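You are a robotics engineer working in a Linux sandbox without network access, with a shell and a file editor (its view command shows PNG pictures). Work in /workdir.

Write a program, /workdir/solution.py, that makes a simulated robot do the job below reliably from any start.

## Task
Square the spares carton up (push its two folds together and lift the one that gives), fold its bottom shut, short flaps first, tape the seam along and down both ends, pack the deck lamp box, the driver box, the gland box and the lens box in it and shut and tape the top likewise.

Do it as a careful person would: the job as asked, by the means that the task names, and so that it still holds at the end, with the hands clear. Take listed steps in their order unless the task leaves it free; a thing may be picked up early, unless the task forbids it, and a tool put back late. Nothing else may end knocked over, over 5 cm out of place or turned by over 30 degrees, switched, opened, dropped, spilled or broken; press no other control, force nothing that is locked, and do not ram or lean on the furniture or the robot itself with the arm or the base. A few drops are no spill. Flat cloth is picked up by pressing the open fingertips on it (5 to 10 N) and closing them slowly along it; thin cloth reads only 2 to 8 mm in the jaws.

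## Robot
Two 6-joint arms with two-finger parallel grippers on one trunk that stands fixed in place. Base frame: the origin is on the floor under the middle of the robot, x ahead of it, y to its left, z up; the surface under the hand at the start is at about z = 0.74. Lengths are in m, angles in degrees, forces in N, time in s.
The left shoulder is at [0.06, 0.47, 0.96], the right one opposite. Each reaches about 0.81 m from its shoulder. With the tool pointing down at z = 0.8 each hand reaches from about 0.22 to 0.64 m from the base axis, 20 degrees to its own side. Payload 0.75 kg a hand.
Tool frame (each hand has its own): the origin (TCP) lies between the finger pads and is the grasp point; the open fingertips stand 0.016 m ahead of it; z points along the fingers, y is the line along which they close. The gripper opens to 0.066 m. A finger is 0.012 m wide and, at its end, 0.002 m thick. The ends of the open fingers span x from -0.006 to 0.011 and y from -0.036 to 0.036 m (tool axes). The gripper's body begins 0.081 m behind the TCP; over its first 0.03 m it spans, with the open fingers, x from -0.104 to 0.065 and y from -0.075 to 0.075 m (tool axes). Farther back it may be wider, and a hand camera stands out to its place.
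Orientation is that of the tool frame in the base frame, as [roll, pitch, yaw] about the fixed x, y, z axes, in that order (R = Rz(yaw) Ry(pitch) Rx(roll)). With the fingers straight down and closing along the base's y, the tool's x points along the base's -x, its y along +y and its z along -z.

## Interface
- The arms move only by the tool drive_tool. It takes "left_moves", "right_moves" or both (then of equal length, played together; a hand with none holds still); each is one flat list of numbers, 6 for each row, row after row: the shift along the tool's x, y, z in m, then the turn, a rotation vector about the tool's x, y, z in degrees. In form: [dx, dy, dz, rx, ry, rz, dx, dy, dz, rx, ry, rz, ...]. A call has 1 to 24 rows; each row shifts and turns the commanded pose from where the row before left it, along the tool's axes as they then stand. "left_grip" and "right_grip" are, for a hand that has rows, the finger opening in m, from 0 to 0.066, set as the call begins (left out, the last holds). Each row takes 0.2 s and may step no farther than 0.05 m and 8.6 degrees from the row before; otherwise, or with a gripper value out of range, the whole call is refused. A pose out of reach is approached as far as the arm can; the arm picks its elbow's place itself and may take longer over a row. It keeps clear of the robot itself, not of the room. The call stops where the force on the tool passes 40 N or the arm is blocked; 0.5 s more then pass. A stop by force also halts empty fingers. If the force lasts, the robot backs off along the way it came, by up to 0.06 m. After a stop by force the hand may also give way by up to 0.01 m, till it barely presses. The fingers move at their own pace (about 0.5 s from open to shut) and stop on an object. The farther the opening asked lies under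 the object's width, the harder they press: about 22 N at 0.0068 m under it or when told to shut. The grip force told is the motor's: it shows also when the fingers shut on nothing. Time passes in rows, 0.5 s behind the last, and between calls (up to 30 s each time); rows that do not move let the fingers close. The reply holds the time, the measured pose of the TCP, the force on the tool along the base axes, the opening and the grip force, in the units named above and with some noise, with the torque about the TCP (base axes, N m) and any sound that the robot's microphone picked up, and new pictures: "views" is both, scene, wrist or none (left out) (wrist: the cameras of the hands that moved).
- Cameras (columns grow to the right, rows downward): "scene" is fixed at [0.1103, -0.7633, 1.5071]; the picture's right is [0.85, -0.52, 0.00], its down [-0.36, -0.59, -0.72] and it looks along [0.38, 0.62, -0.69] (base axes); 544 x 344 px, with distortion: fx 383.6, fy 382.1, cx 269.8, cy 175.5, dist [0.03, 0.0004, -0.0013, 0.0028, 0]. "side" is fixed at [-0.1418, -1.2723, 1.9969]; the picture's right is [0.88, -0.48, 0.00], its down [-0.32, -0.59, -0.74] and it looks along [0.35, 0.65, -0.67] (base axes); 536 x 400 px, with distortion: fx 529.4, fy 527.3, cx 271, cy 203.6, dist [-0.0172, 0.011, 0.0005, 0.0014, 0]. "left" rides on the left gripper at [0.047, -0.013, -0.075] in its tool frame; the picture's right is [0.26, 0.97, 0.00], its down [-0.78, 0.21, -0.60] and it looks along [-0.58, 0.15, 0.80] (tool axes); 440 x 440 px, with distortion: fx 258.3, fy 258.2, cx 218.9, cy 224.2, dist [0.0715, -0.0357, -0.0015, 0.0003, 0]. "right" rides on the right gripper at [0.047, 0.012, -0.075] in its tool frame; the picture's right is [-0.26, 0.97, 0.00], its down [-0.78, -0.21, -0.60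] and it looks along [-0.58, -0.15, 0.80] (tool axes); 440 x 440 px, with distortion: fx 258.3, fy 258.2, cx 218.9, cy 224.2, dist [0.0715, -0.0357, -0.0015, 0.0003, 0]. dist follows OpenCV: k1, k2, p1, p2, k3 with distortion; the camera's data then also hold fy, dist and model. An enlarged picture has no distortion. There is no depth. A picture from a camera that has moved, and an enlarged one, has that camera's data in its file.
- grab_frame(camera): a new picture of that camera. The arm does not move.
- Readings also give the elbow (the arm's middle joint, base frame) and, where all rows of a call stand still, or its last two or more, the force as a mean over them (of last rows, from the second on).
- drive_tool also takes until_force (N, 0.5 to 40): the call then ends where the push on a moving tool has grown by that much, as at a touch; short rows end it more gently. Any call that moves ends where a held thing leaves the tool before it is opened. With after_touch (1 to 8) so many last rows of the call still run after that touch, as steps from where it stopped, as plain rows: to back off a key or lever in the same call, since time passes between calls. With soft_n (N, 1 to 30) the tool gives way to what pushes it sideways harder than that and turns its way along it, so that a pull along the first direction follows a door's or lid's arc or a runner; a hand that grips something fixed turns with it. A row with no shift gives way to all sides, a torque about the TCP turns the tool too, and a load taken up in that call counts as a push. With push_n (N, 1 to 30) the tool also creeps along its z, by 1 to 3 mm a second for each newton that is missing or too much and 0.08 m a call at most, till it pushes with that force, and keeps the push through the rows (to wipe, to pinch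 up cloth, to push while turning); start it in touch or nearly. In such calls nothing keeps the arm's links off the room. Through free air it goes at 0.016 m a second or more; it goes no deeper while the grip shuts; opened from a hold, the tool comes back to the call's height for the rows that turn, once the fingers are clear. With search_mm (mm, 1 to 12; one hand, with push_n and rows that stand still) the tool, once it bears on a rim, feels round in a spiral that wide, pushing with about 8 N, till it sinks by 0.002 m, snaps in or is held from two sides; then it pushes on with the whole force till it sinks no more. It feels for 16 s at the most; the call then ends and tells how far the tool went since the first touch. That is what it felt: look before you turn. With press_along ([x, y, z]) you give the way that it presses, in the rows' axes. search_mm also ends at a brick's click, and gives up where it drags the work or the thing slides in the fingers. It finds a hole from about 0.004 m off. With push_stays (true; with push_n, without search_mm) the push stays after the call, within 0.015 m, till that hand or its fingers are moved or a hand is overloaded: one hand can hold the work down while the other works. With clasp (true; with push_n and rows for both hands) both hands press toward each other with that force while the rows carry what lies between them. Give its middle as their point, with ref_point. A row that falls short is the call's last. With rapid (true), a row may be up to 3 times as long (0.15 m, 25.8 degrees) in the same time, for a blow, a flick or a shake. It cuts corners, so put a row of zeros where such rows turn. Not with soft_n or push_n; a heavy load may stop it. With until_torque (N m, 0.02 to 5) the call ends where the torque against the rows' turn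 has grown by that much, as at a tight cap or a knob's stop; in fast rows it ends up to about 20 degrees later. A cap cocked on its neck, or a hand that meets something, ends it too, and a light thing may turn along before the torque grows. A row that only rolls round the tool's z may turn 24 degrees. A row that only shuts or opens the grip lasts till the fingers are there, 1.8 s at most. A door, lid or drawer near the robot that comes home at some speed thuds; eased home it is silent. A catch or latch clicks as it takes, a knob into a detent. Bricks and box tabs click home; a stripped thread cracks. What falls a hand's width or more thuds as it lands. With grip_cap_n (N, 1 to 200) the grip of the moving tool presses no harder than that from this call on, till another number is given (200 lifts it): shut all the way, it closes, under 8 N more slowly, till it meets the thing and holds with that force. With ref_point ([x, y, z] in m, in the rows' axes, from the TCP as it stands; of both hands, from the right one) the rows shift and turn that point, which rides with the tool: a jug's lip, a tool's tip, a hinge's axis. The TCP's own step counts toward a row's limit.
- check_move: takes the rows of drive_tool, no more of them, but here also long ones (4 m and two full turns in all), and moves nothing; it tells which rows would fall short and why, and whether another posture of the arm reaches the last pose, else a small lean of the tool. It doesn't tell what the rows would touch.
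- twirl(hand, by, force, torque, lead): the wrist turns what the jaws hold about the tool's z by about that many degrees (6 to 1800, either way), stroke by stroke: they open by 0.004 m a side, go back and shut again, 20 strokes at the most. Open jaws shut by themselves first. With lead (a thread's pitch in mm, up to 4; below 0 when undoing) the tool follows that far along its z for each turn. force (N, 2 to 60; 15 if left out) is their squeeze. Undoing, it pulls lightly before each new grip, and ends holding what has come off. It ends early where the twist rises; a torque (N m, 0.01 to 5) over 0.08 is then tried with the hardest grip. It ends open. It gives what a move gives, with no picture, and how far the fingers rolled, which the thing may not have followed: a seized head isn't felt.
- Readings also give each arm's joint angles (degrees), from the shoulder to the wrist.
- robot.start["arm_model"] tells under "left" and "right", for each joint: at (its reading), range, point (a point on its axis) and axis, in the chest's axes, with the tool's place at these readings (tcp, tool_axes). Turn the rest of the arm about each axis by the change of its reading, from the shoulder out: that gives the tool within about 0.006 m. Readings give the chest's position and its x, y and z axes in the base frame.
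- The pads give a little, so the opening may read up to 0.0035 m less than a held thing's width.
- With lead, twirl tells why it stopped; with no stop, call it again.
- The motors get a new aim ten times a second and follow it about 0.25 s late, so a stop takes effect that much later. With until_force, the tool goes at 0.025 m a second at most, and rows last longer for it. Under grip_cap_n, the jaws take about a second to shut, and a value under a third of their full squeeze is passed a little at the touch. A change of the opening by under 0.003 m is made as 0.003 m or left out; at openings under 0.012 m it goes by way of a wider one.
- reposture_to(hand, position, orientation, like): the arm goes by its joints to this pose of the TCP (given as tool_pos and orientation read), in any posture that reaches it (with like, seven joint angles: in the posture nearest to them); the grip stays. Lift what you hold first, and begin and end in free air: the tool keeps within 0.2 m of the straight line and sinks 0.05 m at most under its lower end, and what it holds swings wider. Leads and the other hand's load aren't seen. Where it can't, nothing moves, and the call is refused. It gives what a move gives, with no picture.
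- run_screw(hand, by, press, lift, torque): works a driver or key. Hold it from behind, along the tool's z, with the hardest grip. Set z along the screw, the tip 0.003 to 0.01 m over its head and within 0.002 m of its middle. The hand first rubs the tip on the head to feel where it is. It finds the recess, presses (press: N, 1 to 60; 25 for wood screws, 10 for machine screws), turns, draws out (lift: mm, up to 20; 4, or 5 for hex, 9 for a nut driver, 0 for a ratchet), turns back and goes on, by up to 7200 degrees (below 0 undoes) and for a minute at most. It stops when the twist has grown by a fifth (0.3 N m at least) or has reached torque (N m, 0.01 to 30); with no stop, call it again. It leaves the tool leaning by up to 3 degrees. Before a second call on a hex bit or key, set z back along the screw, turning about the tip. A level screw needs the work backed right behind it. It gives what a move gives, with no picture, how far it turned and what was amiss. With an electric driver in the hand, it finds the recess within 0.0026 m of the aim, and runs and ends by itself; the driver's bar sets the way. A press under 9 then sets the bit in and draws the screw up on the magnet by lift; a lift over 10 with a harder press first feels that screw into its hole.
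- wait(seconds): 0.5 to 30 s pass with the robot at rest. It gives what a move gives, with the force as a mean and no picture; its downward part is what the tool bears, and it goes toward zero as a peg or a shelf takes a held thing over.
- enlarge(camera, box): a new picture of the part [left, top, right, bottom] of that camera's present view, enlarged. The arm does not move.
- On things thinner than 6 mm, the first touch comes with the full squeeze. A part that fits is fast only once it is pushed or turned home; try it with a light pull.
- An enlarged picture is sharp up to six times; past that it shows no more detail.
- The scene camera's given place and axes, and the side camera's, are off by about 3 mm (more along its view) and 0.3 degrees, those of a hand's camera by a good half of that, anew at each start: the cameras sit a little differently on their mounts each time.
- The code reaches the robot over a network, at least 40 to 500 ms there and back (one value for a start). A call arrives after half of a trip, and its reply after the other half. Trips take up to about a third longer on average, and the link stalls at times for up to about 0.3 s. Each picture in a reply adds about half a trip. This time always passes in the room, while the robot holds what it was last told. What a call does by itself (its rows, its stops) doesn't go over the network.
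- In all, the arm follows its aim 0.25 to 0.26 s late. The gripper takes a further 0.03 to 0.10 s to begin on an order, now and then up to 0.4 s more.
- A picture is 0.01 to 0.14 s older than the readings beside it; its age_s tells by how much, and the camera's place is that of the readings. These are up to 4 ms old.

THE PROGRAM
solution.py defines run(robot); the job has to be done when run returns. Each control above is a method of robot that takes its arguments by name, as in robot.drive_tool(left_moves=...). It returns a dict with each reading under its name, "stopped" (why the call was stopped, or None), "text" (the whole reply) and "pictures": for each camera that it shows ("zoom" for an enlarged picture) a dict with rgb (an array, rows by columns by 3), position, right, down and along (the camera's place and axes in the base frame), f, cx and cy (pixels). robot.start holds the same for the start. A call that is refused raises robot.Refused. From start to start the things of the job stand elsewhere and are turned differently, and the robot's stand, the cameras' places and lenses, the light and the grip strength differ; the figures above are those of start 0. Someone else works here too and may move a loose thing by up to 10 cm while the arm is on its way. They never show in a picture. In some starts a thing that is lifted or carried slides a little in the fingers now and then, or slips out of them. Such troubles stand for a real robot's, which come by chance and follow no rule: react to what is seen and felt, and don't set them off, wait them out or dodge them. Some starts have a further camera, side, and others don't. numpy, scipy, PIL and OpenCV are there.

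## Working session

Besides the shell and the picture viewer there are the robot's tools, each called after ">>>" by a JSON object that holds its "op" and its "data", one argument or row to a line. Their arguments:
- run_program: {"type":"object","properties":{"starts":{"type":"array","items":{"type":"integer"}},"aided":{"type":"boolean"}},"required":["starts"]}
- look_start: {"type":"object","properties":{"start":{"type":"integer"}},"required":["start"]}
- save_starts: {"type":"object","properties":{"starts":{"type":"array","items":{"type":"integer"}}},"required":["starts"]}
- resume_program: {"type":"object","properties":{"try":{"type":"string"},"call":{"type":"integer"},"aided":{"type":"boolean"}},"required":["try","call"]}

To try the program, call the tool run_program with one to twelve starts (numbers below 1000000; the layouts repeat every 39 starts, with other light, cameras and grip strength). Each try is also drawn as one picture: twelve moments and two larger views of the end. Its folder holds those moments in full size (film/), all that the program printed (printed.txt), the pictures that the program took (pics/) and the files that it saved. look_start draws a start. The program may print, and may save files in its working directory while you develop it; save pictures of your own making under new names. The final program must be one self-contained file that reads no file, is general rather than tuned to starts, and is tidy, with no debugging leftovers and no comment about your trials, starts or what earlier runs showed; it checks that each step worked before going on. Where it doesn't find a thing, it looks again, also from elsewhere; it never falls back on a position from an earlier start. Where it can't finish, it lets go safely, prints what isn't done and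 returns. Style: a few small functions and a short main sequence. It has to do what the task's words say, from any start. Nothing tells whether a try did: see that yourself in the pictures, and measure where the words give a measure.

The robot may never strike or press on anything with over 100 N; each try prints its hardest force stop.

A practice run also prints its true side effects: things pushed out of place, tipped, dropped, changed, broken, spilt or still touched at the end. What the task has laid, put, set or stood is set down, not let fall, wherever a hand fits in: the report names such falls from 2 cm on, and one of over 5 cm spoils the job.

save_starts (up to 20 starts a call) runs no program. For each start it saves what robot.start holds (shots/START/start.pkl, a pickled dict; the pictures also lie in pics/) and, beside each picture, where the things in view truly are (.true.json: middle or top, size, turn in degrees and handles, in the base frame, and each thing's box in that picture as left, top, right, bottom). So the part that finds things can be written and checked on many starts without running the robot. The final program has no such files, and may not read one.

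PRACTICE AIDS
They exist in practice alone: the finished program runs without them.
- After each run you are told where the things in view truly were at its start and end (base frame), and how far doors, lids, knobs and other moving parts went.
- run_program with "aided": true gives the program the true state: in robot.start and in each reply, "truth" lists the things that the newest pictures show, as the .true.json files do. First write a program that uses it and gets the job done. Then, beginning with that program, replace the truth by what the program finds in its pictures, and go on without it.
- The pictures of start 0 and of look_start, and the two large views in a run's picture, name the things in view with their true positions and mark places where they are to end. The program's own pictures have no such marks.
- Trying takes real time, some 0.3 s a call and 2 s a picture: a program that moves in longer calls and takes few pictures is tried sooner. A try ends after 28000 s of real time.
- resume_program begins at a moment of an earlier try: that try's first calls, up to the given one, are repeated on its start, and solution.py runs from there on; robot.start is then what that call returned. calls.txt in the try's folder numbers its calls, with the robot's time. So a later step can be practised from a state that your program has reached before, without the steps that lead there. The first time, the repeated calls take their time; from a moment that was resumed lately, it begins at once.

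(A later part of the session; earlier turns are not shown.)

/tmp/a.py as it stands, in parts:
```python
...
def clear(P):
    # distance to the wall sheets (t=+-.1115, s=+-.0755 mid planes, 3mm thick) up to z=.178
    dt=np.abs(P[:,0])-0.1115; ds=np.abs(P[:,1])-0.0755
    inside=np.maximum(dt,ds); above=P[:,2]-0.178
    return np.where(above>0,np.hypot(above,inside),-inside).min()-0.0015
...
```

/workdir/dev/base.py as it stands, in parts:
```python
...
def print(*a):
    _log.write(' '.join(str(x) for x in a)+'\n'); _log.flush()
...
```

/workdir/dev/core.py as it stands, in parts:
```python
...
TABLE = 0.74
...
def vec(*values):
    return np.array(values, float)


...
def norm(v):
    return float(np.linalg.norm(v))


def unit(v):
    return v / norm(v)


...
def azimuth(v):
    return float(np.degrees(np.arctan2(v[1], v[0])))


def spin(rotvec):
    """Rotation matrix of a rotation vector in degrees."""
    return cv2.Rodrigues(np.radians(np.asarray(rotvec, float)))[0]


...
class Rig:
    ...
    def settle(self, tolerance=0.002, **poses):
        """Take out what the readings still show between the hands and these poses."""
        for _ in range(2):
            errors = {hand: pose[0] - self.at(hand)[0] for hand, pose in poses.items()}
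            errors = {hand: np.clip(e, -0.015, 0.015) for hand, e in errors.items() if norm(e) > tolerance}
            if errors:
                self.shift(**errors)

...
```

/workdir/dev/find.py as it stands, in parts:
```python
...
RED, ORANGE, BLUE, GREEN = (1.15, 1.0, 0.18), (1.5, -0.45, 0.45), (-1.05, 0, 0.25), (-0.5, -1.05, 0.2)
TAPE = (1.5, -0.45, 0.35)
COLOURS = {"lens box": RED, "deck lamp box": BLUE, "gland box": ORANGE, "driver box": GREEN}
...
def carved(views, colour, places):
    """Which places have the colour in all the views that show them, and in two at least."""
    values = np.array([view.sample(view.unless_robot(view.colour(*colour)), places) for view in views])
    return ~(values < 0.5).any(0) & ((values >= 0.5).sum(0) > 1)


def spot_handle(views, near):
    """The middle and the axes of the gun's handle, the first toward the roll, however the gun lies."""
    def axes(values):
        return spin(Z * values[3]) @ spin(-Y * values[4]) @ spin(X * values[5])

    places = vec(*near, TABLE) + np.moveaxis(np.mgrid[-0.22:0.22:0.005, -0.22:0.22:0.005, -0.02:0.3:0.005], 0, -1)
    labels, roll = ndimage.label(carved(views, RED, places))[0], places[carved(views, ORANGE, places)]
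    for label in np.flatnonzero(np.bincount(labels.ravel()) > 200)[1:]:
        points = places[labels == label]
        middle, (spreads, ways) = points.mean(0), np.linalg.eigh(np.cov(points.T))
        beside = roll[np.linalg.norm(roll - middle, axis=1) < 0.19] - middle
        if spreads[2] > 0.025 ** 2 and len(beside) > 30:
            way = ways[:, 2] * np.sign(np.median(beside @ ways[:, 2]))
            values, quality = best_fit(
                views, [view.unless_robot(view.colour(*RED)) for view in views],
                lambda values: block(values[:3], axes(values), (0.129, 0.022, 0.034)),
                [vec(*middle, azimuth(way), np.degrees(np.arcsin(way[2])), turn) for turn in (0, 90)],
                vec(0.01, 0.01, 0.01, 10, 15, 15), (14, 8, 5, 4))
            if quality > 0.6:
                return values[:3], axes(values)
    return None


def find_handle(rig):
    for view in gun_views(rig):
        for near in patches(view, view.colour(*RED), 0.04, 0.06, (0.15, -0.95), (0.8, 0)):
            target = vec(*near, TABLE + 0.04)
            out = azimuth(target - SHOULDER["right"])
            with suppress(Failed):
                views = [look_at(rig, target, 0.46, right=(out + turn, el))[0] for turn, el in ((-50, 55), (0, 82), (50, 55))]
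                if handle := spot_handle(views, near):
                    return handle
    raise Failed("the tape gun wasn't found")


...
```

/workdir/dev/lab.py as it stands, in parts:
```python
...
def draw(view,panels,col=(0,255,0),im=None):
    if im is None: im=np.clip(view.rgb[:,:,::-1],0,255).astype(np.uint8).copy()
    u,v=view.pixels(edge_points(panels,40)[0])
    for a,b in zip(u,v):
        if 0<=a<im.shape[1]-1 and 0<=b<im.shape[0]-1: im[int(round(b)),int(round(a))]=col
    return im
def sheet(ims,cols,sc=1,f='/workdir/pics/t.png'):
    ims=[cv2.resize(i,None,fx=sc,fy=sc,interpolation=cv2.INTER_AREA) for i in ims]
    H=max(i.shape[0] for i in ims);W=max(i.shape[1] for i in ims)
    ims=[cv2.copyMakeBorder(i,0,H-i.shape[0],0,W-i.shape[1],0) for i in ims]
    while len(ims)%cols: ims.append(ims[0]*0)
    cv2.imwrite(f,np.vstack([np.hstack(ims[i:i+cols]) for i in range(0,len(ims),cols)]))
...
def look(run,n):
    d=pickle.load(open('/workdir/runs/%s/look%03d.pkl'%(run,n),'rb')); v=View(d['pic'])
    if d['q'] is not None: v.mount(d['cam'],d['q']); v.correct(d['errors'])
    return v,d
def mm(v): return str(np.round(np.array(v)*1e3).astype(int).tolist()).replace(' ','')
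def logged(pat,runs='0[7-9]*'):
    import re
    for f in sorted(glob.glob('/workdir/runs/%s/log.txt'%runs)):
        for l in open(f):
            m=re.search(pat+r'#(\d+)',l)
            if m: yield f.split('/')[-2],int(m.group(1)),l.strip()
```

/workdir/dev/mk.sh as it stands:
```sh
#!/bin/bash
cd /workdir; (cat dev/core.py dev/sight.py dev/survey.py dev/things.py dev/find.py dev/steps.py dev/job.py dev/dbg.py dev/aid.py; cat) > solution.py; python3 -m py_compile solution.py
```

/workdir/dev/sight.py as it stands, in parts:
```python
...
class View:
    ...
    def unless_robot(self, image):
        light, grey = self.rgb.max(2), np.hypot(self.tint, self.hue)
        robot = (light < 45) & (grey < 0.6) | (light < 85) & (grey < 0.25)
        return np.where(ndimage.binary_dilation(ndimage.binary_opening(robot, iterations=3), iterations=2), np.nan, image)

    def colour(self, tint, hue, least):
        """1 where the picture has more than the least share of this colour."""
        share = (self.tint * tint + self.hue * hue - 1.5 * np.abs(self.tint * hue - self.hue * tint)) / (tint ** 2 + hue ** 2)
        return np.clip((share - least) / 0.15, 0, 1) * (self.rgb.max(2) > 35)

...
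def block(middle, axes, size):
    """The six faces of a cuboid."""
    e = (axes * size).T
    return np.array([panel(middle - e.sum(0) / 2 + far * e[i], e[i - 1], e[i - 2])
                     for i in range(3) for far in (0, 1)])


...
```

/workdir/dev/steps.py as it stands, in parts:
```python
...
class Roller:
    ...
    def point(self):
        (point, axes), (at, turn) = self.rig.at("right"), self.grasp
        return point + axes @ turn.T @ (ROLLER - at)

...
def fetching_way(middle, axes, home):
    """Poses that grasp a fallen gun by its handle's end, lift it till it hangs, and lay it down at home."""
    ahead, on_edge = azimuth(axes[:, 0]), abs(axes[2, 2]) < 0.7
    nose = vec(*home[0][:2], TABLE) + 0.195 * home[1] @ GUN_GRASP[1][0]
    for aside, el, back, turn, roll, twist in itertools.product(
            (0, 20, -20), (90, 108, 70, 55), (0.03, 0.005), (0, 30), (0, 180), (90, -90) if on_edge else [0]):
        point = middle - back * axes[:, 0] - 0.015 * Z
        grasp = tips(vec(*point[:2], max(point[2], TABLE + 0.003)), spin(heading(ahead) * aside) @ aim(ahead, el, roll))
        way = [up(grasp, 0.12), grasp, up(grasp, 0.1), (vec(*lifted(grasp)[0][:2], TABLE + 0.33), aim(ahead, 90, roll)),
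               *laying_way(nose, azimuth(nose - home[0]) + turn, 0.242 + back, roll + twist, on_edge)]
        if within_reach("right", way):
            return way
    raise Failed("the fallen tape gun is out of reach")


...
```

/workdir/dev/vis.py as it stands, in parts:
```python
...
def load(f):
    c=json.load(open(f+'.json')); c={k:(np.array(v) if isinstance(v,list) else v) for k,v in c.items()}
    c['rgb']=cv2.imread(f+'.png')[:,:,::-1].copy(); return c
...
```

```bash
cd /workdir; python3 - <<'E'
p='dev/find.py'; s=open(p).read()
a=s.index("def spot_handle"); b=s.index("def find_handle")
s=s[:a]+'''def spot_handle(views, near):
    """The middle and the axes of the gun's handle, the first toward the roll, however the gun lies."""
    def axes(values):
        return spin(Z * values[3]) @ spin(-Y * values[4]) @ spin(X * values[5])

    places = vec(*near, TABLE) + np.moveaxis(np.mgrid[-0.22:0.22:0.005, -0.22:0.22:0.005, -0.02:0.3:0.005], 0, -1)
    labels, roll = ndimage.label(carved(views, RED, places))[0], places[carved(views, ROLL, places)]
    for label in np.flatnonzero(np.bincount(labels.ravel()) > 200)[1:]:
        points = places[labels == label]
        spreads, ways = zip(*[np.linalg.eigh(np.cov((points * kept).T)) for kept in ((1, 1, 1), (1, 1, 0))])
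        if spreads[0][2] < 0.025 ** 2:
            continue
        values, quality = best_fit(
            views, [view.unless_robot(view.colour(*RED)) for view in views],
            lambda values: block(values[:3], axes(values), (0.129, 0.022, 0.034)),
            [vec(*points.mean(0), azimuth(way[:, 2]), np.degrees(np.arcsin(way[2, 2])), turn) for way in ways for turn in (0, 90)],
            vec(0.01, 0.01, 0.01, 10, 15, 15), (14, 8, 5, 4))
        ahead, behind = (np.sum(np.linalg.norm(roll - values[:3] - far * axes(values)[:, 0], axis=1) < 0.08) for far in (0.12, -0.12))
        if quality > 0.7 and max(ahead, behind) > 30:
            return values[:3], axes(values) @ spin(Z * 180 * (behind > ahead))
    return None


'''+s[b:]
s=s.replace("TAPE = (1.5, -0.45, 0.35)","TAPE, ROLL = (1.5, -0.45, 0.35), (1.5, -0.2, 0.45)")
open(p,'w').write(s)
E
cat > /tmp/s3.py <<'E'
exec(open('/workdir/dev/lab.py').read())
import re,time
LF=[]; _bf=best_fit
def best_fit(*a,**k):
    LF.append(_bf(*a,**k)); return LF[-1]
for run,n,l in logged('handle',sys.argv[1]):
    if len(sys.argv)>2 and str(n) not in sys.argv[2:]: continue
    ns=sorted(int(f[-7:-4]) for f in glob.glob('/workdir/runs/%s/look*.pkl'%run)); ns=[k for k in ns if k<=n][-3:]
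    vs=[look(run,k) for k in ns]; near=pickle.load(open('/workdir/runs/%s/near%03d.pkl'%(run,n),'rb')); t=vs[-1][1]['T']['red tape gun']
    LF.clear(); t0=time.time()
    r=spot_handle([v for v,_ in vs],near); d=vec(*t['centre'])-t['handles'][0]
    print(run[4:],n,'near',mm(near),'h',mm(t['handles'][0]),'t%d'%t['tilt'],r and 'err %s ang %.0f zz%.2f'%(mm(r[0]-0.0045*r[1][:,0]-t['handles'][0]),np.degrees(np.arccos(unit(d)@r[1][:,0])),r[1][2,2]),['%.2f'%q for _,q in LF],'%.1fs'%(time.time()-t0))
    if len(sys.argv)>2:
        ims=[]
        for v,_ in vs:
            im=None
            for val,q in LF: im=draw(v,block(val[:3],spin(Z*val[3])@spin(-Y*val[4])@spin(X*val[5]),(0.129,0.022,0.034)),im=im)
            ims.append(draw(v,block(vec(*t['handles'][0]),np.eye(3),[0.004]*3),(255,0,0),im))
        IMS=globals().get('IMS',[])+ims; sheet(IMS,3,0.8)
E
python3 /tmp/s3.py '081*'
```

```text
start1 65 near [605,-540] h [625,-547,772] t90 err [-5,-7,-3] ang 15 zz-0.08 ['0.89'] 1.8s
start1 93 near [310,-675] h [289,-701,761] t176 err [-7,-9,-15] ang 13 zz0.97 ['0.82'] 3.0s
start1 139 near [545,-475] h [542,-542,908] t90 err [-2,-8,-7] ang 9 zz-0.17 ['0.86'] 1.9s
start1 187 near [470,-570] h [491,-566,763] t172 err [-4,-7,-7] ang 13 zz0.98 ['0.84'] 2.4s
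start1 243 near [350,-470] h [362,-461,769] t180 err [3,-5,-13] ang 11 zz1.00 ['0.93'] 0.9s
start1 249 near [495,-515] h [362,-461,769] t180 err [-10,-3,-13] ang 10 zz1.00 ['0.84'] 2.7s
start1 274 near [345,-470] h [362,-461,769] t180 err [3,-5,-13] ang 11 zz1.00 ['0.92'] 1.0s
start1 298 near [345,-470] h [362,-461,769] t180 err [3,-5,-13] ang 11 zz1.00 ['0.92'] 1.0s
start1 304 near [495,-515] h [362,-461,769] t180 err [-10,-3,-13] ang 10 zz1.00 ['0.86'] 2.6s
start1 328 near [345,-470] h [362,-461,769] t180 err [3,-6,-13] ang 11 zz1.00 ['0.94'] 0.9s
start1 352 near [350,-470] h [362,-461,769] t180 err [2,-5,-12] ang 11 zz1.00 ['0.94'] 0.9s
start1 377 near [355,-470] h [362,-461,769] t180 err [3,-5,-13] ang 11 zz1.00 ['0.93'] 0.9s
start1 401 near [345,-470] h [362,-461,769] t180 err [3,-6,-13] ang 11 zz1.00 ['0.93'] 0.9s
start1 425 near [350,-470] h [362,-461,769] t180 err [3,-6,-13] ang 11 zz1.00 ['0.92'] 0.9s
start1 449 near [350,-470] h [362,-461,769] t180 err [2,-5,-13] ang 11 zz1.00 ['0.95'] 0.9s
start1 455 near [495,-515] h [362,-461,769] t180 err [-9,-3,-13] ang 10 zz1.00 ['0.82'] 2.5s
start1 479 near [345,-470] h [362,-461,769] t180 err [3,-5,-12] ang 11 zz1.00 ['0.94'] 0.9s
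start1 485 near [495,-515] h [362,-461,769] t180 err [-10,-3,-13] ang 9 zz1.00 ['0.80'] 2.6s
start13 82 near [440,-725] h [456,-738,772] t90 err [-9,-6,-3] ang 13 zz-0.15 ['0.91'] 1.1s
start13 109 near [390,-535] h [400,-530,761] t176 err [-6,-7,-8] ang 10 zz1.00 ['0.89'] 0.8s
start13 155 near [550,-550] h [573,-555,772] t90 err [-9,-6,-2] ang 14 zz-0.05 ['0.90'] 1.1s
start13 184 near [390,-525] h [400,-520,761] t176 err [-5,-7,-8] ang 10 zz1.00 ['0.89'] 0.8s
start13 241 near [595,-540] h [531,-579,908] t90 err [-4,-9,-7] ang 10 zz0.00 ['0.84'] 2.4s
start13 295 near [460,-515] h [470,-521,771] t174 err [-7,-6,-5] ang 9 zz1.00 ['0.90'] 1.6s
start13 321 near [455,-530] h [470,-521,771] t174 err [-7,-6,-6] ang 9 zz1.00 ['0.90'] 1.7s
start13 346 near [460,-515] h [470,-521,771] t174 err [-6,-6,-6] ang 9 zz1.00 ['0.90'] 1.7s
start13 371 near [460,-515] h [470,-521,771] t174 err [-6,-6,-6] ang 10 zz1.00 ['0.90'] 1.7s
start13 397 near [460,-515] h [470,-521,771] t174 err [-7,-6,-6] ang 9 zz1.00 ['0.90'] 1.7s
start13 423 near [455,-525] h [470,-521,771] t174 err [-7,-6,-5] ang 9 zz1.00 ['0.90'] 1.6s
start13 449 near [460,-515] h [470,-521,771] t174 err [-7,-6,-5] ang 9 zz1.00 ['0.90'] 1.7s
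start13 475 near [455,-525] h [470,-521,771] t174 err [-7,-6,-5] ang 9 zz1.00 ['0.90'] 1.7s
start13 501 near [455,-525] h [470,-521,771] t174 err [-7,-6,-5] ang 9 zz1.00 ['0.90'] 1.7s
start13 526 near [455,-525] h [470,-521,771] t174 err [-7,-6,-6] ang 10 zz1.00 ['0.90'] 1.6s
start20 102 near [445,-610] h [464,-628,772] t90 err [1,2,-3] ang 14 zz-0.01 ['0.87'] 1.8s
start20 131 near [285,-625] h [292,-625,761] t176 err [2,0,-5] ang 10 zz1.00 ['0.86'] 2.8s
start20 173 near [600,-530] h [616,-545,772] t90 err [1,2,-3] ang 14 zz-0.09 ['0.92'] 1.1s
start20 201 near [280,-635] h [279,-645,761] t176 err [-8,-8,7] ang 35 zz0.81 ['0.86'] 2.2s
start20 253 near [510,-630] h [522,-653,772] t90 err [1,2,-3] ang 14 zz-0.08 ['0.89'] 1.1s
start20 280 near [510,-630] h [523,-649,772] t90 err [2,2,-3] ang 14 zz-0.15 ['0.90'] 1.1s
start20 307 near [360,-725] h [322,-760,772] t90 err [-1,3,5] ang 20 zz0.86 ['0.90'] 1.5s
start20 335 near [320,-645] h [308,-656,758] t90 err [1,2,-2] ang 11 zz-0.17 ['0.89'] 1.2s
start20 362 near [320,-640] h [305,-651,758] t90 err [2,1,-2] ang 11 zz-0.14 ['0.89'] 1.2s
start20 390 near [310,-645] h [314,-648,761] t176 err [2,1,-4] ang 11 zz0.98 ['0.89'] 0.7s
start26 65 near [490,-520] h [502,-515,761] t176 err [6,0,-7] ang 10 zz0.99 ['0.77'] 2.1s
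start26 122 near [405,-675] h [389,-695,772] t90 err [2,1,0] ang 15 zz0.23 ['0.92'] 1.6s
start26 165 near [615,-420] h [437,-456,908] t90 err [11,12,-33] ang 2 zz0.05 ['0.76'] 1.6s
```

```bash
cd /workdir; python3 - <<'E'
p='dev/core.py'; s=open(p).read()
s=s.replace("np.clip(e, -0.015, 0.015) for hand","np.clip(e, (-0.015, -0.015, -0.003), 0.015) for hand")
open(p,'w').write(s)
p='dev/steps.py'; s=open(p).read()
s=s.replace("max(point[2], TABLE + 0.003)","max(point[2], TABLE + 0.006)")
open(p,'w').write(s)
E
(echo "def run(robot): stages(robot,*ALL)") | dev/mk.sh
```

```text
(no output)
```

>>> {"op": "run_program", "data": {
  "starts": [134,135,146,155,151,154,129,132,139,153,121,149],
  "aided": true
}}

```text
start 134: the program ran to its end; ended at 1176 s after 639 calls; force stops 0; side effects: wj pack bench bin1 part4 was pushed out of place; wj pack bench bin1 part5 was pushed out of place; driver box was let fall 4 cm into its place; picture: runs/082_start134/film.png
truly, at the start (base frame, m): spares carton middle [0.388, -0.272, 0.742], turned -120.0 degrees; deck lamp box middle [0.369, -0.009, 0.761], turned -2.0 degrees; spares carton inside top [0.349, -0.25, 0.818], turned -120.0 degrees; driver box middle [0.225, 0.043, 0.755], turned 113.0 degrees; gland box middle [0.235, 0.212, 0.756], turned -87.0 degrees; lens box middle [0.412, -0.08, 0.753], turned -174.0 degrees; spares carton back top flap middle [0.39, -0.446, 0.751], turned to 0.0 degrees (shut 90.0, open 0.0); spares carton back wall middle [0.313, -0.402, 0.751], turned to 178.0 degrees (shut 90.0, open 0.0); spares carton right top flap middle [0.37, -0.475, 0.744], turned to -0.0 degrees (shut 90.0, open 0.0); spares carton right wall middle [0.296, -0.433, 0.744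], turned to 2.0 degrees (shut 90.0, open 0.0); spares carton left bottom flap middle [0.332, -0.199, 0.748], turned to 0.0 degrees (shut 90.0, open 0.0); spares carton front top flap middle [0.465, -0.316, 0.742], turned to 0.0 degrees (shut 90.0, open 0.0); spares carton back bottom flap middle [0.236, -0.358, 0.751], turned to 0.0 degrees (shut 90.0, open 0.0); spares carton left top flap middle [0.479, -0.284, 0.748], turned to 0.0 degrees (shut 90.0, open 0.0); spares carton left wall middle [0.405, -0.241, 0.748], turned to 2.0 degrees (shut 90.0, open 0.0); spares carton front bottom flap middle [0.311, -0.228, 0.742], turned to 0.0 degrees (shut 90.0, open 0.0)
truly, at the end (base frame, m): spares carton middle [0.384, -0.099, 0.792], turned -68.0 degrees; deck lamp box middle [0.342, -0.105, 0.764], turned 22.0 degrees; spares carton inside top [0.313, -0.128, 0.748], turned -68.0 degrees; driver box middle [0.369, -0.187, 0.762], turned -159.0 degrees; gland box middle [0.281, -0.13, 0.761], turned -68.0 degrees; lens box middle [0.316, -0.063, 0.76], turned -158.0 degrees; spares carton left top flap middle [0.285, -0.06, 0.839], turned to 90.0 degrees (shut 90.0, open 0.0); spares carton right top flap middle [0.34, -0.196, 0.839], turned to 90.0 degrees (shut 90.0, open 0.0); spares carton left wall middle [0.27, -0.024, 0.792], turned to 89.8 degrees (shut 90.0, open 0.0); spares carton right wall middle [0.355, -0.231, 0.792], turned to 89.8 degrees (shut 90.0, open 0.0); spares carton front top flap middle [0.348, -0.113, 0.843], turned to 90.3 degrees (shut 90.0, open 0.0); spares carton back top flap middle [0.277, -0.143, 0.843], turned to 90.0 degrees (shut 90.0, open 0.0); spares carton left bottom flap middle [0.285, -0.06, 0.745], turned to 89.7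 degrees (shut 90.0, open 0.0); spares carton back wall middle [0.242, -0.157, 0.792], turned to 90.2 degrees (shut 90.0, open 0.0); red tape gun middle [0.444, -0.641, 0.769], turned 7.0 degrees; spares carton front bottom flap middle [0.348, -0.113, 0.742], turned to 90.0 degrees (shut 90.0, open 0.0)
truly, parts that move: spares carton back top flap turns from 90 (shut) to 0 (open) degrees: 0 at the start, 0 to 90.3 on the way, 90 at the end; spares carton back wall turns from 90 (shut) to 0 (open) degrees: 178 at the start, 45 to 178 on the way, 90.2 at the end; spares carton right top flap turns from 90 (shut) to 0 (open) degrees: -0 at the start, -14.8 to 141.7 on the way, 90 at the end; spares carton right wall turns from 90 (shut) to 0 (open) degrees: 2 at the start, 2 to 135 on the way, 89.8 at the end; spares carton left bottom flap turns from 90 (shut) to 0 (open) degrees: 0 at the start, -10.8 to 142.6 on the way, 89.7 at the end; spares carton front top flap turns from 90 (shut) to 0 (open) degrees: 0 at the start, -1.8 to 90.3 on the way, 90.3 at the end; spares carton back bottom flap turns from 90 (shut) to 0 (open) degrees: 0 at the start, 0 to 90.3 on the way, 90 at the end; spares carton left top flap turns from 90 (shut) to 0 (open) degrees: 0 at the start, -11.3 to 140.9 on the way, 90 at the end
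Broke off: a move was cut short (stopped (right hand): the held thing left the tool; the commanded pose is now the measured one).

start 135: the program ran to its end; ended at 404 s after 255 calls; force stops 0; side effects: none; picture: runs/082_start135/film.png
truly, at the start (base frame, m): spares carton middle [0.272, -0.229, 0.742], turned -87.0 degrees; deck lamp box middle [0.364, -0.045, 0.761], turned -86.0 degrees; spares carton inside top [0.228, -0.232, 0.818], turned -87.0 degrees; driver box middle [0.327, 0.072, 0.755], turned 25.0 degrees; gland box middle [0.392, 0.168, 0.756], turned 170.0 degrees; lens box middle [0.528, 0.045, 0.753], turned -59.0 degrees; spares carton back top flap middle [0.369, -0.374, 0.751], turned to 0.0 degrees (shut 90.0, open 0.0); spares carton back wall middle [0.281, -0.379, 0.751], turned to 178.0 degrees (shut 90.0, open 0.0); spares carton front top flap middle [0.361, -0.224, 0.742], turned to 0.0 degrees (shut 90.0, open 0.0); spares carton left top flap middle [0.355, -0.189, 0.748], turned to 0.0 degrees (shut 90.0, open 0.0); leaflet middle [0.593, -0.267, 0.873], turned -92.0 degrees; spares carton left wall middle [0.27, -0.194, 0.748], turned to 2.0 degrees (shut 90.0, open 0.0); spares carton back bottom flap middle [0.192, -0.384, 0.751], turned to 0.0 degrees (shut 90.0, open 0.0); spares carton front bottom flap middle [0.183, -0.234, 0.742], turned to 0.0 degrees (shut 90.0, open 0.0); spares carton left bottom flap middle [0.185, -0.199, 0.748], turned to 0.0 degrees (shut 90.0, open 0.0); red tape gun middle [0.384, -0.612, 0.769], turned -9.0 degrees
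truly, at the end (base frame, m): spares carton middle [0.204, -0.148, 0.866], turned -76.0 degrees; deck lamp box middle [0.523, 0.288, 0.761], turned -88.0 degrees; spares carton inside top [0.279, -0.13, 0.911], turned -76.0 degrees; driver box middle [0.368, 0.29, 0.755], turned -88.0 degrees; gland box middle [0.289, 0.284, 0.756], turned -177.0 degrees; lens box middle [0.447, 0.29, 0.753], turned -87.0 degrees; spares carton front bottom flap middle [0.222, -0.144, 0.951], turned to 27.8 degrees (shut 90.0, open 0.0); spares carton left bottom flap middle [0.261, -0.059, 0.916], turned to 86.0 degrees (shut 90.0, open 0.0); spares carton right bottom flap middle [0.298, -0.202, 0.918], turned to 83.1 degrees (shut 90.0, open 0.0); spares carton left wall middle [0.252, -0.022, 0.866], turned to 88.8 degrees (shut 90.0, open 0.0); spares carton right wall middle [0.306, -0.239, 0.866], turned to 88.8 degrees (shut 90.0, open 0.0); spares carton back bottom flap middle [0.353, -0.114, 0.955], turned to 1.4 degrees (shut 90.0, open 0.0); spares carton left top flap middle [0.252, -0.022, 0.782], turned to 0.0 degrees (shut 90.0, open 0.0); spares carton back wall middle [0.354, -0.114, 0.866], turned to 91.2 degrees (shut 90.0, open 0.0); spares carton right top flap middle [0.306, -0.239, 0.782], turned to -0.0 degrees (shut 90.0, open 0.0); spares carton front top flap middle [0.204, -0.148, 0.778], turned to -0.3 degrees (shut 90.0, open 0.0)
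truly, parts that move: spares carton back top flap turns from 90 (shut) to 0 (open) degrees: 0 at the start, -1.3 to 0.8 on the way, -0.4 at the end; spares carton back wall turns from 90 (shut) to 0 (open) degrees: 178 at the start, 45 to 178 on the way, 91.2 at the end; spares carton front top flap turns from 90 (shut) to 0 (open) degrees: 0 at the start, -0.3 to 8.7 on the way, -0.3 at the end; spares carton left top flap turns from 90 (shut) to 0 (open) degrees: 0 at the start, 0 to 0 on the way, 0 at the end; spares carton left wall turns from 90 (shut) to 0 (open) degrees: 2 at the start, 2 to 135 on the way, 88.8 at the end; spares carton back bottom flap turns from 90 (shut) to 0 (open) degrees: 0 at the start, 0 to 14.7 on the way, 1.4 at the end; spares carton front bottom flap turns from 90 (shut) to 0 (open) degrees: 0 at the start, 0 to 63.2 on the way, 27.8 at the end; spares carton left bottom flap turns from 90 (shut) to 0 (open) degrees: 0 at the start, -9.7 to 145.4 on the way, 86 at the end
Broke off: a move was cut short (stopped in row 3 (left hand): the held thing left the tool; the commanded pose is now the measured one).
Broke off: the fingers missed the deck lamp box.

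start 146: the program ran to its end; ended at 851 s after 471 calls; force stops 0; side effects: none; picture: runs/082_start146/film.png
truly, at the start (base frame, m): spares carton middle [0.361, -0.195, 0.742], turned -90.0 degrees; deck lamp box middle [0.286, -0.003, 0.761], turned 77.0 degrees; spares carton inside top [0.316, -0.195, 0.818], turned -90.0 degrees; driver box middle [0.422, 0.051, 0.755], turned 127.0 degrees; gland box middle [0.335, 0.192, 0.756], turned -134.0 degrees; lens box middle [0.241, 0.115, 0.753], turned -103.0 degrees; spares carton back wall middle [0.36, -0.345, 0.751], turned to 178.0 degrees (shut 90.0, open 0.0); spares carton back top flap middle [0.449, -0.345, 0.751], turned to 0.0 degrees (shut 90.0, open 0.0); spares carton right wall middle [0.36, -0.38, 0.744], turned to 2.0 degrees (shut 90.0, open 0.0); spares carton right top flap middle [0.445, -0.381, 0.744], turned to -0.0 degrees (shut 90.0, open 0.0); spares carton back bottom flap middle [0.271, -0.345, 0.751], turned to 0.0 degrees (shut 90.0, open 0.0); spares carton front top flap middle [0.449, -0.196, 0.742], turned to 0.0 degrees (shut 90.0, open 0.0); spares carton right bottom flap middle [0.275, -0.38, 0.744], turned to -0.0 degrees (shut 90.0, open 0.0); spares carton left wall middle [0.361, -0.16, 0.748], turned to 2.0 degrees (shut 90.0, open 0.0); spares carton left top flap middle [0.446, -0.16, 0.748], turned to 0.0 degrees (shut 90.0, open 0.0); spares carton front bottom flap middle [0.272, -0.195, 0.742], turned to 0.0 degrees (shut 90.0, open 0.0)
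truly, at the end (base frame, m): spares carton middle [0.387, -0.097, 0.792], turned -70.0 degrees; deck lamp box middle [0.341, -0.086, 0.767], turned 109.0 degrees; spares carton inside top [0.315, -0.123, 0.748], turned -70.0 degrees; driver box middle [0.356, -0.149, 0.762], turned -161.0 degrees; lens box middle [0.312, -0.042, 0.76], turned 19.0 degrees; spares carton left top flap middle [0.29, -0.055, 0.839], turned to 90.0 degrees (shut 90.0, open 0.0); spares carton right top flap middle [0.34, -0.193, 0.839], turned to 90.0 degrees (shut 90.0, open 0.0); spares carton left wall middle [0.276, -0.019, 0.792], turned to 89.3 degrees (shut 90.0, open 0.0); spares carton right wall middle [0.353, -0.229, 0.792], turned to 89.3 degrees (shut 90.0, open 0.0); spares carton back top flap middle [0.279, -0.138, 0.843], turned to 89.9 degrees (shut 90.0, open 0.0); spares carton front top flap middle [0.351, -0.11, 0.843], turned to 90.3 degrees (shut 90.0, open 0.0); red tape gun middle [0.352, -0.589, 0.769], turned 9.0 degrees; spares carton left bottom flap middle [0.29, -0.055, 0.745], turned to 89.7 degrees (shut 90.0, open 0.0); spares carton right bottom flap middle [0.34, -0.193, 0.745], turned to 89.7 degrees (shut 90.0, open 0.0); spares carton back wall middle [0.243, -0.152, 0.792], turned to 90.7 degrees (shut 90.0, open 0.0); spares carton back bottom flap middle [0.279, -0.138, 0.742], turned to 90.0 degrees (shut 90.0, open 0.0)
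truly, parts that move: spares carton back wall turns from 90 (shut) to 0 (open) degrees: 178 at the start, 45 to 178 on the way, 90.7 at the end; spares carton back top flap turns from 90 (shut) to 0 (open) degrees: 0 at the start, -0.6 to 90.3 on the way, 89.9 at the end; spares carton right wall turns from 90 (shut) to 0 (open) degrees: 2 at the start, 2 to 135 on the way, 89.3 at the end; spares carton right top flap turns from 90 (shut) to 0 (open) degrees: -0 at the start, -11.6 to 143.1 on the way, 90 at the end; spares carton back bottom flap turns from 90 (shut) to 0 (open) degrees: 0 at the start, 0 to 90.3 on the way, 90 at the end; spares carton front top flap turns from 90 (shut) to 0 (open) degrees: 0 at the start, 0 to 90.3 on the way, 90.3 at the end; spares carton right bottom flap turns from 90 (shut) to 0 (open) degrees: -0 at the start, -11.4 to 145.6 on the way, 89.7 at the end; spares carton left wall turns from 90 (shut) to 0 (open) degrees: 2 at the start, 2 to 135 on the way, 89.3 at the end

start 155: the program ran to its end; ended at 871 s after 475 calls; force stops 1, the hardest at 40 N; side effects: none; picture: runs/082_start155/film.png
truly, at the start (base frame, m): spares carton middle [0.396, -0.298, 0.742], turned -109.0 degrees; deck lamp box middle [0.509, -0.122, 0.761], turned -151.0 degrees; spares carton inside top [0.354, -0.283, 0.818], turned -109.0 degrees; driver box middle [0.353, 0.03, 0.755], turned -166.0 degrees; gland box middle [0.22, 0.06, 0.756], turned -149.0 degrees; lens box middle [0.546, -0.049, 0.753], turned -3.0 degrees; spares carton back top flap middle [0.431, -0.468, 0.751], turned to 0.0 degrees (shut 90.0, open 0.0); spares carton back wall middle [0.347, -0.439, 0.751], turned to 178.0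 degrees (shut 90.0, open 0.0); spares carton front top flap middle [0.48, -0.327, 0.742], turned to 0.0 degrees (shut 90.0, open 0.0); leaflet middle [0.714, -0.35, 0.873], turned -90.0 degrees; spares carton left top flap middle [0.487, -0.292, 0.748], turned to 0.0 degrees (shut 90.0, open 0.0); red tape gun middle [0.354, -0.686, 0.769], turned 10.0 degrees; spares carton left wall middle [0.407, -0.264, 0.748], turned to 2.0 degrees (shut 90.0, open 0.0); spares carton back bottom flap middle [0.263, -0.41, 0.751], turned to 0.0 degrees (shut 90.0, open 0.0); spares carton front bottom flap middle [0.312, -0.269, 0.742], turned to 0.0 degrees (shut 90.0, open 0.0); spares carton left bottom flap middle [0.327, -0.237, 0.748], turned to 0.0 degrees (shut 90.0, open 0.0)
truly, at the end (base frame, m): spares carton middle [0.399, -0.1, 0.792], turned -75.0 degrees; deck lamp box middle [0.356, -0.084, 0.767], turned -166.0 degrees; spares carton inside top [0.325, -0.12, 0.748], turned -75.0 degrees; driver box middle [0.363, -0.144, 0.762], turned -165.0 degrees; gland box middle [0.286, -0.106, 0.762], turned 105.0 degrees; lens box middle [0.333, -0.034, 0.76], turned 13.0 degrees; spares carton back top flap middle [0.255, -0.14, 0.881], turned to 5.8 degrees (shut 90.0, open 0.0); spares carton left top flap middle [0.307, -0.048, 0.848], turned to 76.5 degrees (shut 90.0, open 0.0); spares carton right top flap middle [0.344, -0.192, 0.841], turned to 87.4 degrees (shut 90.0, open 0.0); spares carton left wall middle [0.297, -0.013, 0.792], turned to 89.2 degrees (shut 90.0, open 0.0); spares carton front top flap middle [0.399, -0.1, 0.881], turned to 1.3 degrees (shut 90.0, open 0.0); spares carton right wall middle [0.354, -0.229, 0.792], turned to 89.2 degrees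 (shut 90.0, open 0.0); spares carton back wall middle [0.251, -0.141, 0.793], turned to 90.8 degrees (shut 90.0, open 0.0); spares carton left bottom flap middle [0.307, -0.049, 0.746], turned to 89.7 degrees (shut 90.0, open 0.0); spares carton right bottom flap middle [0.344, -0.192, 0.746], turned to 89.7 degrees (shut 90.0, open 0.0); spares carton back bottom flap middle [0.288, -0.131, 0.742], turned to 89.9 degrees (shut 90.0, open 0.0)
truly, parts that move: spares carton back top flap turns from 90 (shut) to 0 (open) degrees: 0 at the start, 0 to 17.9 on the way, 5.8 at the end; spares carton back wall turns from 90 (shut) to 0 (open) degrees: 178 at the start, 45 to 178 on the way, 90.8 at the end; spares carton front top flap turns from 90 (shut) to 0 (open) degrees: 0 at the start, 0 to 8.5 on the way, 1.3 at the end; spares carton left top flap turns from 90 (shut) to 0 (open) degrees: 0 at the start, -13 to 130 on the way, 76.5 at the end; spares carton left wall turns from 90 (shut) to 0 (open) degrees: 2 at the start, 2 to 135 on the way, 89.2 at the end; spares carton back bottom flap turns from 90 (shut) to 0 (open) degrees: 0 at the start, 0 to 90.3 on the way, 89.9 at the end; spares carton front bottom flap turns from 90 (shut) to 0 (open) degrees: 0 at the start, 0 to 90.3 on the way, 89.9 at the end; spares carton left bottom flap turns from 90 (shut) to 0 (open) degrees: 0 at the start, -11.8 to 143.8 on the way, 89.7 at the end
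Broke off: a move was cut short (stopped in row 1 (right hand): the force on the tool passed its limit at 40 N (the readings are from after the stop); the commanded pose is now the measured one).

start 151: the program ran to its end; ended at 334 s after 189 calls; force stops 0; side effects: none; picture: runs/082_start151/film.png
truly, at the start (base frame, m): spares carton middle [0.485, -0.167, 0.742], turned -89.0 degrees; deck lamp box middle [0.269, 0.015, 0.761], turned -114.0 degrees; spares carton inside top [0.441, -0.168, 0.818], turned -89.0 degrees; driver box middle [0.298, 0.187, 0.755], turned -112.0 degrees; gland box middle [0.515, 0.129, 0.756], turned 15.0 degrees; lens box middle [0.631, 0.069, 0.753], turned 157.0 degrees; spares carton front bottom flap middle [0.396, -0.169, 0.742], turned to 0.0 degrees (shut 90.0, open 0.0); spares carton left bottom flap middle [0.4, -0.134, 0.748], turned to 0.0 degrees (shut 90.0, open 0.0); spares carton back bottom flap middle [0.399, -0.319, 0.751], turned to 0.0 degrees (shut 90.0, open 0.0); spares carton left wall middle [0.485, -0.132, 0.748], turned to 2.0 degrees (shut 90.0, open 0.0); spares carton back wall middle [0.488, -0.317, 0.751], turned to 178.0 degrees (shut 90.0, open 0.0); spares carton right bottom flap middle [0.403, -0.354, 0.744], turned to -0.0 degrees (shut 90.0, open 0.0); spares carton right wall middle [0.488, -0.353, 0.744], turned to 2.0 degrees (shut 90.0, open 0.0); spares carton left top flap middle [0.569, -0.131, 0.748], turned to 0.0 degrees (shut 90.0, open 0.0); spares carton front top flap middle [0.574, -0.166, 0.742], turned to 0.0 degrees (shut 90.0, open 0.0); spares carton back top flap middle [0.577, -0.316, 0.751], turned to 0.0 degrees (shut 90.0,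 open 0.0)
truly, at the end (base frame, m): spares carton middle [0.485, -0.167, 0.742], turned -89.0 degrees; deck lamp box middle [0.269, 0.015, 0.761], turned -114.0 degrees; spares carton inside top [0.441, -0.168, 0.818], turned -89.0 degrees; driver box middle [0.289, 0.284, 0.755], turned -90.0 degrees; gland box middle [0.368, 0.285, 0.756], turned 0.0 degrees; lens box middle [0.447, 0.285, 0.753], turned 90.0 degrees; spares carton left bottom flap middle [0.4, -0.134, 0.748], turned to 0.0 degrees (shut 90.0, open 0.0); spares carton front bottom flap middle [0.396, -0.169, 0.742], turned to 0.0 degrees (shut 90.0, open 0.0); spares carton left wall middle [0.485, -0.132, 0.748], turned to 2.0 degrees (shut 90.0, open 0.0); spares carton back bottom flap middle [0.399, -0.319, 0.751], turned to 0.0 degrees (shut 90.0, open 0.0); spares carton right bottom flap middle [0.403, -0.354, 0.744], turned to -0.0 degrees (shut 90.0, open 0.0)
truly, parts that move: spares carton front bottom flap turns from 90 (shut) to 0 (open) degrees: 0 at the start, 0 to 0 on the way, 0 at the end; spares carton left bottom flap turns from 90 (shut) to 0 (open) degrees: 0 at the start, 0 to 0 on the way, 0 at the end; spares carton back bottom flap turns from 90 (shut) to 0 (open) degrees: 0 at the start, 0 to 0 on the way, 0 at the end; spares carton left wall turns from 90 (shut) to 0 (open) degrees: 2 at the start, 2 to 2 on the way, 2 at the end; spares carton back wall turns from 90 (shut) to 0 (open) degrees: 178 at the start, 178 to 178 on the way, 178 at the end; spares carton right bottom flap turns from 90 (shut) to 0 (open) degrees: -0 at the start, -0 to -0 on the way, -0 at the end; spares carton right wall turns from 90 (shut) to 0 (open) degrees: 2 at the start,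 2 to 2 on the way, 2 at the end; spares carton left top flap turns from 90 (shut) to 0 (open) degrees: 0 at the start, 0 to 0 on the way, 0 at the end
Broke off: a thing is no longer where it was seen.
Broke off: a thing is no longer where it was seen.
Broke off: a thing is no longer where it was seen.
Broke off: a thing is no longer where it was seen.
Broke off: a thing is no longer where it was seen.
Broke off: a thing is no longer where it was seen.
Broke off: a thing is no longer where it was seen.
Broke off: a thing is no longer where it was seen.
Broke off: a thing is no longer where it was seen.
Broke off: a thing is no longer where it was seen.

start 154: the program ran to its end; ended at 927 s after 510 calls; force stops 1, the hardest at 40 N; side effects: none; picture: runs/082_start154/film.png
truly, at the start (base frame, m): spares carton middle [0.291, -0.23, 0.742], turned -70.0 degrees; deck lamp box middle [0.424, 0.038, 0.761], turned -3.0 degrees; spares carton inside top [0.25, -0.246, 0.818], turned -70.0 degrees; driver box middle [0.331, 0.094, 0.755], turned -135.0 degrees; gland box middle [0.298, -0.018, 0.756], turned -115.0 degrees; lens box middle [0.534, 0.094, 0.753], turned -109.0 degrees; spares carton back top flap middle [0.427, -0.34, 0.751], turned to 0.0 degrees (shut 90.0, open 0.0); spares carton back wall middle [0.343, -0.371, 0.751], turned to 178.0 degrees (shut 90.0, open 0.0); spares carton right wall middle [0.355, -0.404, 0.744], turned to 2.0 degrees (shut 90.0, open 0.0); red tape gun middle [0.394, -0.582, 0.769], turned 14.0 degrees; leaflet middle [0.634, -0.205, 0.873], turned -92.0 degrees; spares carton right bottom flap middle [0.276, -0.433, 0.744], turned to -0.0 degrees (shut 90.0, open 0.0); spares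 carton back bottom flap middle [0.26, -0.402, 0.751], turned to 0.0 degrees (shut 90.0, open 0.0); spares carton front top flap middle [0.375, -0.2, 0.742], turned to 0.0 degrees (shut 90.0, open 0.0); spares carton left top flap middle [0.359, -0.168, 0.748], turned to 0.0 degrees (shut 90.0, open 0.0); spares carton left wall middle [0.279, -0.197, 0.748], turned to 2.0 degrees (shut 90.0, open 0.0)
truly, at the end (base frame, m): spares carton middle [0.406, -0.105, 0.792], turned -75.0 degrees; deck lamp box middle [0.362, -0.085, 0.767], turned 11.0 degrees; spares carton inside top [0.332, -0.124, 0.748], turned -75.0 degrees; driver box middle [0.368, -0.147, 0.761], turned 14.0 degrees; gland box middle [0.292, -0.109, 0.762], turned 104.0 degrees; lens box middle [0.339, -0.034, 0.76], turned 13.0 degrees; spares carton back top flap middle [0.258, -0.143, 0.881], turned to 1.4 degrees (shut 90.0, open 0.0); spares carton left top flap middle [0.313, -0.051, 0.848], turned to 76.0 degrees (shut 90.0, open 0.0); spares carton right top flap middle [0.35, -0.195, 0.841], turned to 87.3 degrees (shut 90.0, open 0.0); spares carton left wall middle [0.304, -0.016, 0.792], turned to 89.9 degrees (shut 90.0, open 0.0); spares carton front top flap middle [0.405, -0.105, 0.881], turned to 1.3 degrees (shut 90.0, open 0.0); spares carton back wall middle [0.257, -0.143, 0.793], turned to 90.1 degrees (shut 90.0, open 0.0); spares carton right wall middle [0.36, -0.232, 0.792], turned to 89.9 degrees (shut 90.0, open 0.0); spares carton left bottom flap middle [0.313, -0.053, 0.746], turned to 89.7 degrees (shut 90.0, open 0.0); spares carton right bottom flap middle [0.35, -0.195, 0.746], turned to 89.7 degrees (shut 90.0, open 0.0); spares carton back bottom flap middle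 [0.294, -0.134, 0.742], turned to 89.9 degrees (shut 90.0, open 0.0)
truly, parts that move: spares carton back top flap turns from 90 (shut) to 0 (open) degrees: 0 at the start, -0.4 to 12.7 on the way, 1.4 at the end; spares carton back wall turns from 90 (shut) to 0 (open) degrees: 178 at the start, 45 to 178 on the way, 90.1 at the end; spares carton right wall turns from 90 (shut) to 0 (open) degrees: 2 at the start, 2 to 135 on the way, 89.9 at the end; spares carton right bottom flap turns from 90 (shut) to 0 (open) degrees: -0 at the start, -12 to 147.9 on the way, 89.7 at the end; spares carton back bottom flap turns from 90 (shut) to 0 (open) degrees: 0 at the start, 0 to 90.3 on the way, 89.9 at the end; spares carton front top flap turns from 90 (shut) to 0 (open) degrees: 0 at the start, -1.6 to 12.8 on the way, 1.3 at the end; spares carton left top flap turns from 90 (shut) to 0 (open) degrees: 0 at the start, -12 to 129.6 on the way, 76 at the end; spares carton left wall turns from 90 (shut) to 0 (open) degrees: 2 at the start, 2 to 135 on the way, 89.9 at the end
Broke off: a move was cut short (stopped in row 2 (right hand): the arm was blocked; the commanded pose is now the measured one).
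Broke off: a move was cut short (stopped in row 2 (right hand): the force on the tool passed its limit at 40 N (the readings are from after the stop); the commanded pose is now the measured one).

start 129: the program ran to its end; ended at 137 s after 89 calls; force stops 0; side effects: none; picture: runs/082_start129/film.png
truly, at the start (base frame, m): spares carton middle [0.38, -0.225, 0.742], turned -90.0 degrees; deck lamp box middle [0.288, -0.05, 0.761], turned 152.0 degrees; spares carton inside top [0.335, -0.225, 0.818], turned -90.0 degrees; driver box middle [0.463, 0.131, 0.755], turned 50.0 degrees; gland box middle [0.336, 0.159, 0.756], turned 165.0 degrees; lens box middle [0.536, -0.048, 0.753], turned 117.0 degrees; spares carton back wall middle [0.38, -0.375, 0.751], turned to 178.0 degrees (shut 90.0, open 0.0); spares carton right wall middle [0.38, -0.41, 0.744], turned to 2.0 degrees (shut 90.0, open 0.0); spares carton back top flap middle [0.469, -0.375, 0.751], turned to 0.0 degrees (shut 90.0, open 0.0); spares carton right top flap middle [0.465, -0.41, 0.744], turned to -0.0 degrees (shut 90.0, open 0.0); spares carton back bottom flap middle [0.291, -0.375, 0.751], turned to 0.0 degrees (shut 90.0, open 0.0); spares carton right bottom flap middle [0.295, -0.41, 0.744], turned to -0.0 degrees (shut 90.0, open 0.0); spares carton left wall middle [0.38, -0.19, 0.748], turned to 2.0 degrees (shut 90.0, open 0.0); spares carton left bottom flap middle [0.295, -0.19, 0.748], turned to 0.0 degrees (shut 90.0, open 0.0); red tape gun middle [0.404, -0.636, 0.769], turned 10.0 degrees; spares carton left top flap middle [0.465, -0.19, 0.748], turned to 0.0 degrees (shut 90.0, open 0.0)
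truly, at the end (base frame, m): spares carton middle [0.38, -0.225, 0.742], turned -90.0 degrees; deck lamp box middle [0.288, -0.05, 0.761], turned 152.0 degrees; spares carton inside top [0.335, -0.225, 0.818], turned -90.0 degrees; driver box middle [0.463, 0.131, 0.755], turned 50.0 degrees; gland box middle [0.336, 0.159, 0.756], turned 165.0 degrees; lens box middle [0.536, -0.048, 0.753], turned 117.0 degrees; spares carton back bottom flap middle [0.291, -0.375, 0.751], turned to 0.0 degrees (shut 90.0, open 0.0); spares carton back wall middle [0.38, -0.375, 0.751], turned to 178.0 degrees (shut 90.0, open 0.0); spares carton right bottom flap middle [0.295, -0.41, 0.744], turned to -0.0 degrees (shut 90.0, open 0.0); spares carton right wall middle [0.38, -0.41, 0.744], turned to 2.0 degrees (shut 90.0, open 0.0); spares carton back top flap middle [0.469, -0.375, 0.751], turned to 0.0 degrees (shut 90.0, open 0.0); spares carton front bottom flap middle [0.291, -0.225, 0.742], turned to 0.0 degrees (shut 90.0, open 0.0); spares carton right top flap middle [0.465, -0.41, 0.744], turned to -0.0 degrees (shut 90.0, open 0.0); spares carton left bottom flap middle [0.295, -0.19, 0.748], turned to 0.0 degrees (shut 90.0, open 0.0); spares carton left wall middle [0.38, -0.19, 0.748], turned to 2.0 degrees (shut 90.0, open 0.0); spares carton front top flap middle [0.469, -0.225, 0.742], turned to 0.0 degrees (shut 90.0, open 0.0)
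truly, parts that move: spares carton back wall turns from 90 (shut) to 0 (open) degrees: 178 at the start, 178 to 178 on the way, 178 at the end; spares carton right wall turns from 90 (shut) to 0 (open) degrees: 2 at the start, 2 to 2 on the way, 2 at the end; spares carton back top flap turns from 90 (shut) to 0 (open) degrees: 0 at the start, 0 to 0 on the way, 0 at the end; spares carton right top flap turns from 90 (shut) to 0 (open) degrees: -0 at the start, -0 to -0 on the way, -0 at the end; spares carton back bottom flap turns from 90 (shut) to 0 (open) degrees: 0 at the start, 0 to 0 on the way, 0 at the end; spares carton right bottom flap turns from 90 (shut) to 0 (open) degrees: -0 at the start, -0 to -0 on the way, -0 at the end; spares carton left wall turns from 90 (shut) to 0 (open) degrees: 2 at the start, 2 to 2 on the way, 2 at the end; spares carton left bottom flap turns from 90 (shut) to 0 (open) degrees: 0 at the start, 0 to 0 on the way, 0 at the end

start 132: the program ran to its end; ended at 253 s after 161 calls; force stops 0; side effects: none; picture: runs/082_start132/film.png
truly, at the start (base frame, m): spares carton middle [0.48, -0.175, 0.742], turned -90.0 degrees; deck lamp box middle [0.535, 0.166, 0.761], turned 38.0 degrees; spares carton inside top [0.435, -0.175, 0.818], turned -90.0 degrees; driver box middle [0.539, -0.014, 0.755], turned -96.0 degrees; gland box middle [0.376, 0.207, 0.756], turned -118.0 degrees; lens box middle [0.44, 0.045, 0.753], turned 56.0 degrees; spares carton left bottom flap middle [0.395, -0.14, 0.748], turned to 0.0 degrees (shut 90.0, open 0.0); spares carton front bottom flap middle [0.391, -0.175, 0.742], turned to 0.0 degrees (shut 90.0, open 0.0); spares carton left wall middle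 [0.48, -0.14, 0.748], turned to 2.0 degrees (shut 90.0, open 0.0); spares carton back bottom flap middle [0.391, -0.325, 0.751], turned to 0.0 degrees (shut 90.0, open 0.0); spares carton right bottom flap middle [0.395, -0.36, 0.744], turned to -0.0 degrees (shut 90.0, open 0.0); spares carton back wall middle [0.48, -0.325, 0.751], turned to 178.0 degrees (shut 90.0, open 0.0); spares carton left top flap middle [0.565, -0.14, 0.748], turned to 0.0 degrees (shut 90.0, open 0.0); spares carton right wall middle [0.48, -0.36, 0.744], turned to 2.0 degrees (shut 90.0, open 0.0); spares carton front top flap middle [0.569, -0.175, 0.742], turned to 0.0 degrees (shut 90.0, open 0.0); spares carton back top flap middle [0.569, -0.325, 0.751], turned to 0.0 degrees (shut 90.0, open 0.0)
truly, at the end (base frame, m): spares carton middle [0.321, -0.042, 0.866], turned -90.0 degrees; deck lamp box middle [0.425, 0.287, 0.761], turned 0.0 degrees; spares carton inside top [0.398, -0.042, 0.911], turned -90.0 degrees; driver box middle [0.583, 0.288, 0.755], turned -90.0 degrees; gland box middle [0.346, 0.288, 0.756], turned 180.0 degrees; lens box middle [0.506, 0.289, 0.753], turned 90.0 degrees; spares carton left bottom flap middle [0.398, 0.065, 0.951], turned to 0.2 degrees (shut 90.0, open 0.0); spares carton right bottom flap middle [0.398, -0.158, 0.951], turned to 0.1 degrees (shut 90.0, open 0.0); spares carton left wall middle [0.398, 0.066, 0.866], turned to 86.3 degrees (shut 90.0, open 0.0); spares carton right wall middle [0.398, -0.158, 0.866], turned to 86.3 degrees (shut 90.0, open 0.0); spares carton front bottom flap middle [0.321, -0.042, 0.955], turned to 0.2 degrees (shut 90.0, open 0.0); spares carton back bottom flap middle [0.475, -0.051, 0.955],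 turned to 0.0 degrees (shut 90.0, open 0.0); spares carton left top flap middle [0.398, 0.066, 0.782], turned to 0.0 degrees (shut 90.0, open 0.0); spares carton right top flap middle [0.398, -0.158, 0.782], turned to -0.0 degrees (shut 90.0, open 0.0); spares carton back wall middle [0.475, -0.051, 0.866], turned to 93.7 degrees (shut 90.0, open 0.0); spares carton front top flap middle [0.322, -0.042, 0.778], turned to 0.7 degrees (shut 90.0, open 0.0)
truly, parts that move: spares carton left bottom flap turns from 90 (shut) to 0 (open) degrees: 0 at the start, 0 to 0.4 on the way, 0.2 at the end; spares carton front bottom flap turns from 90 (shut) to 0 (open) degrees: 0 at the start, 0 to 0.2 on the way, 0.2 at the end; spares carton left wall turns from 90 (shut) to 0 (open) degrees: 2 at the start, 2 to 135 on the way, 86.3 at the end; spares carton back bottom flap turns from 90 (shut) to 0 (open) degrees: 0 at the start, 0 to 0 on the way, 0 at the end; spares carton right bottom flap turns from 90 (shut) to 0 (open) degrees: -0 at the start, -0 to 0.1 on the way, 0.1 at the end; spares carton back wall turns from 90 (shut) to 0 (open) degrees: 178 at the start, 45 to 178 on the way, 93.7 at the end; spares carton left top flap turns from 90 (shut) to 0 (open) degrees: 0 at the start, 0 to 0 on the way, 0 at the end; spares carton right wall turns from 90 (shut) to 0 (open) degrees: 2 at the start, 2 to 135 on the way, 86.3 at the end

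start 139: the program ran to its end; ended at 834 s after 467 calls; force stops 0; side effects: none; picture: runs/082_start139/film.png
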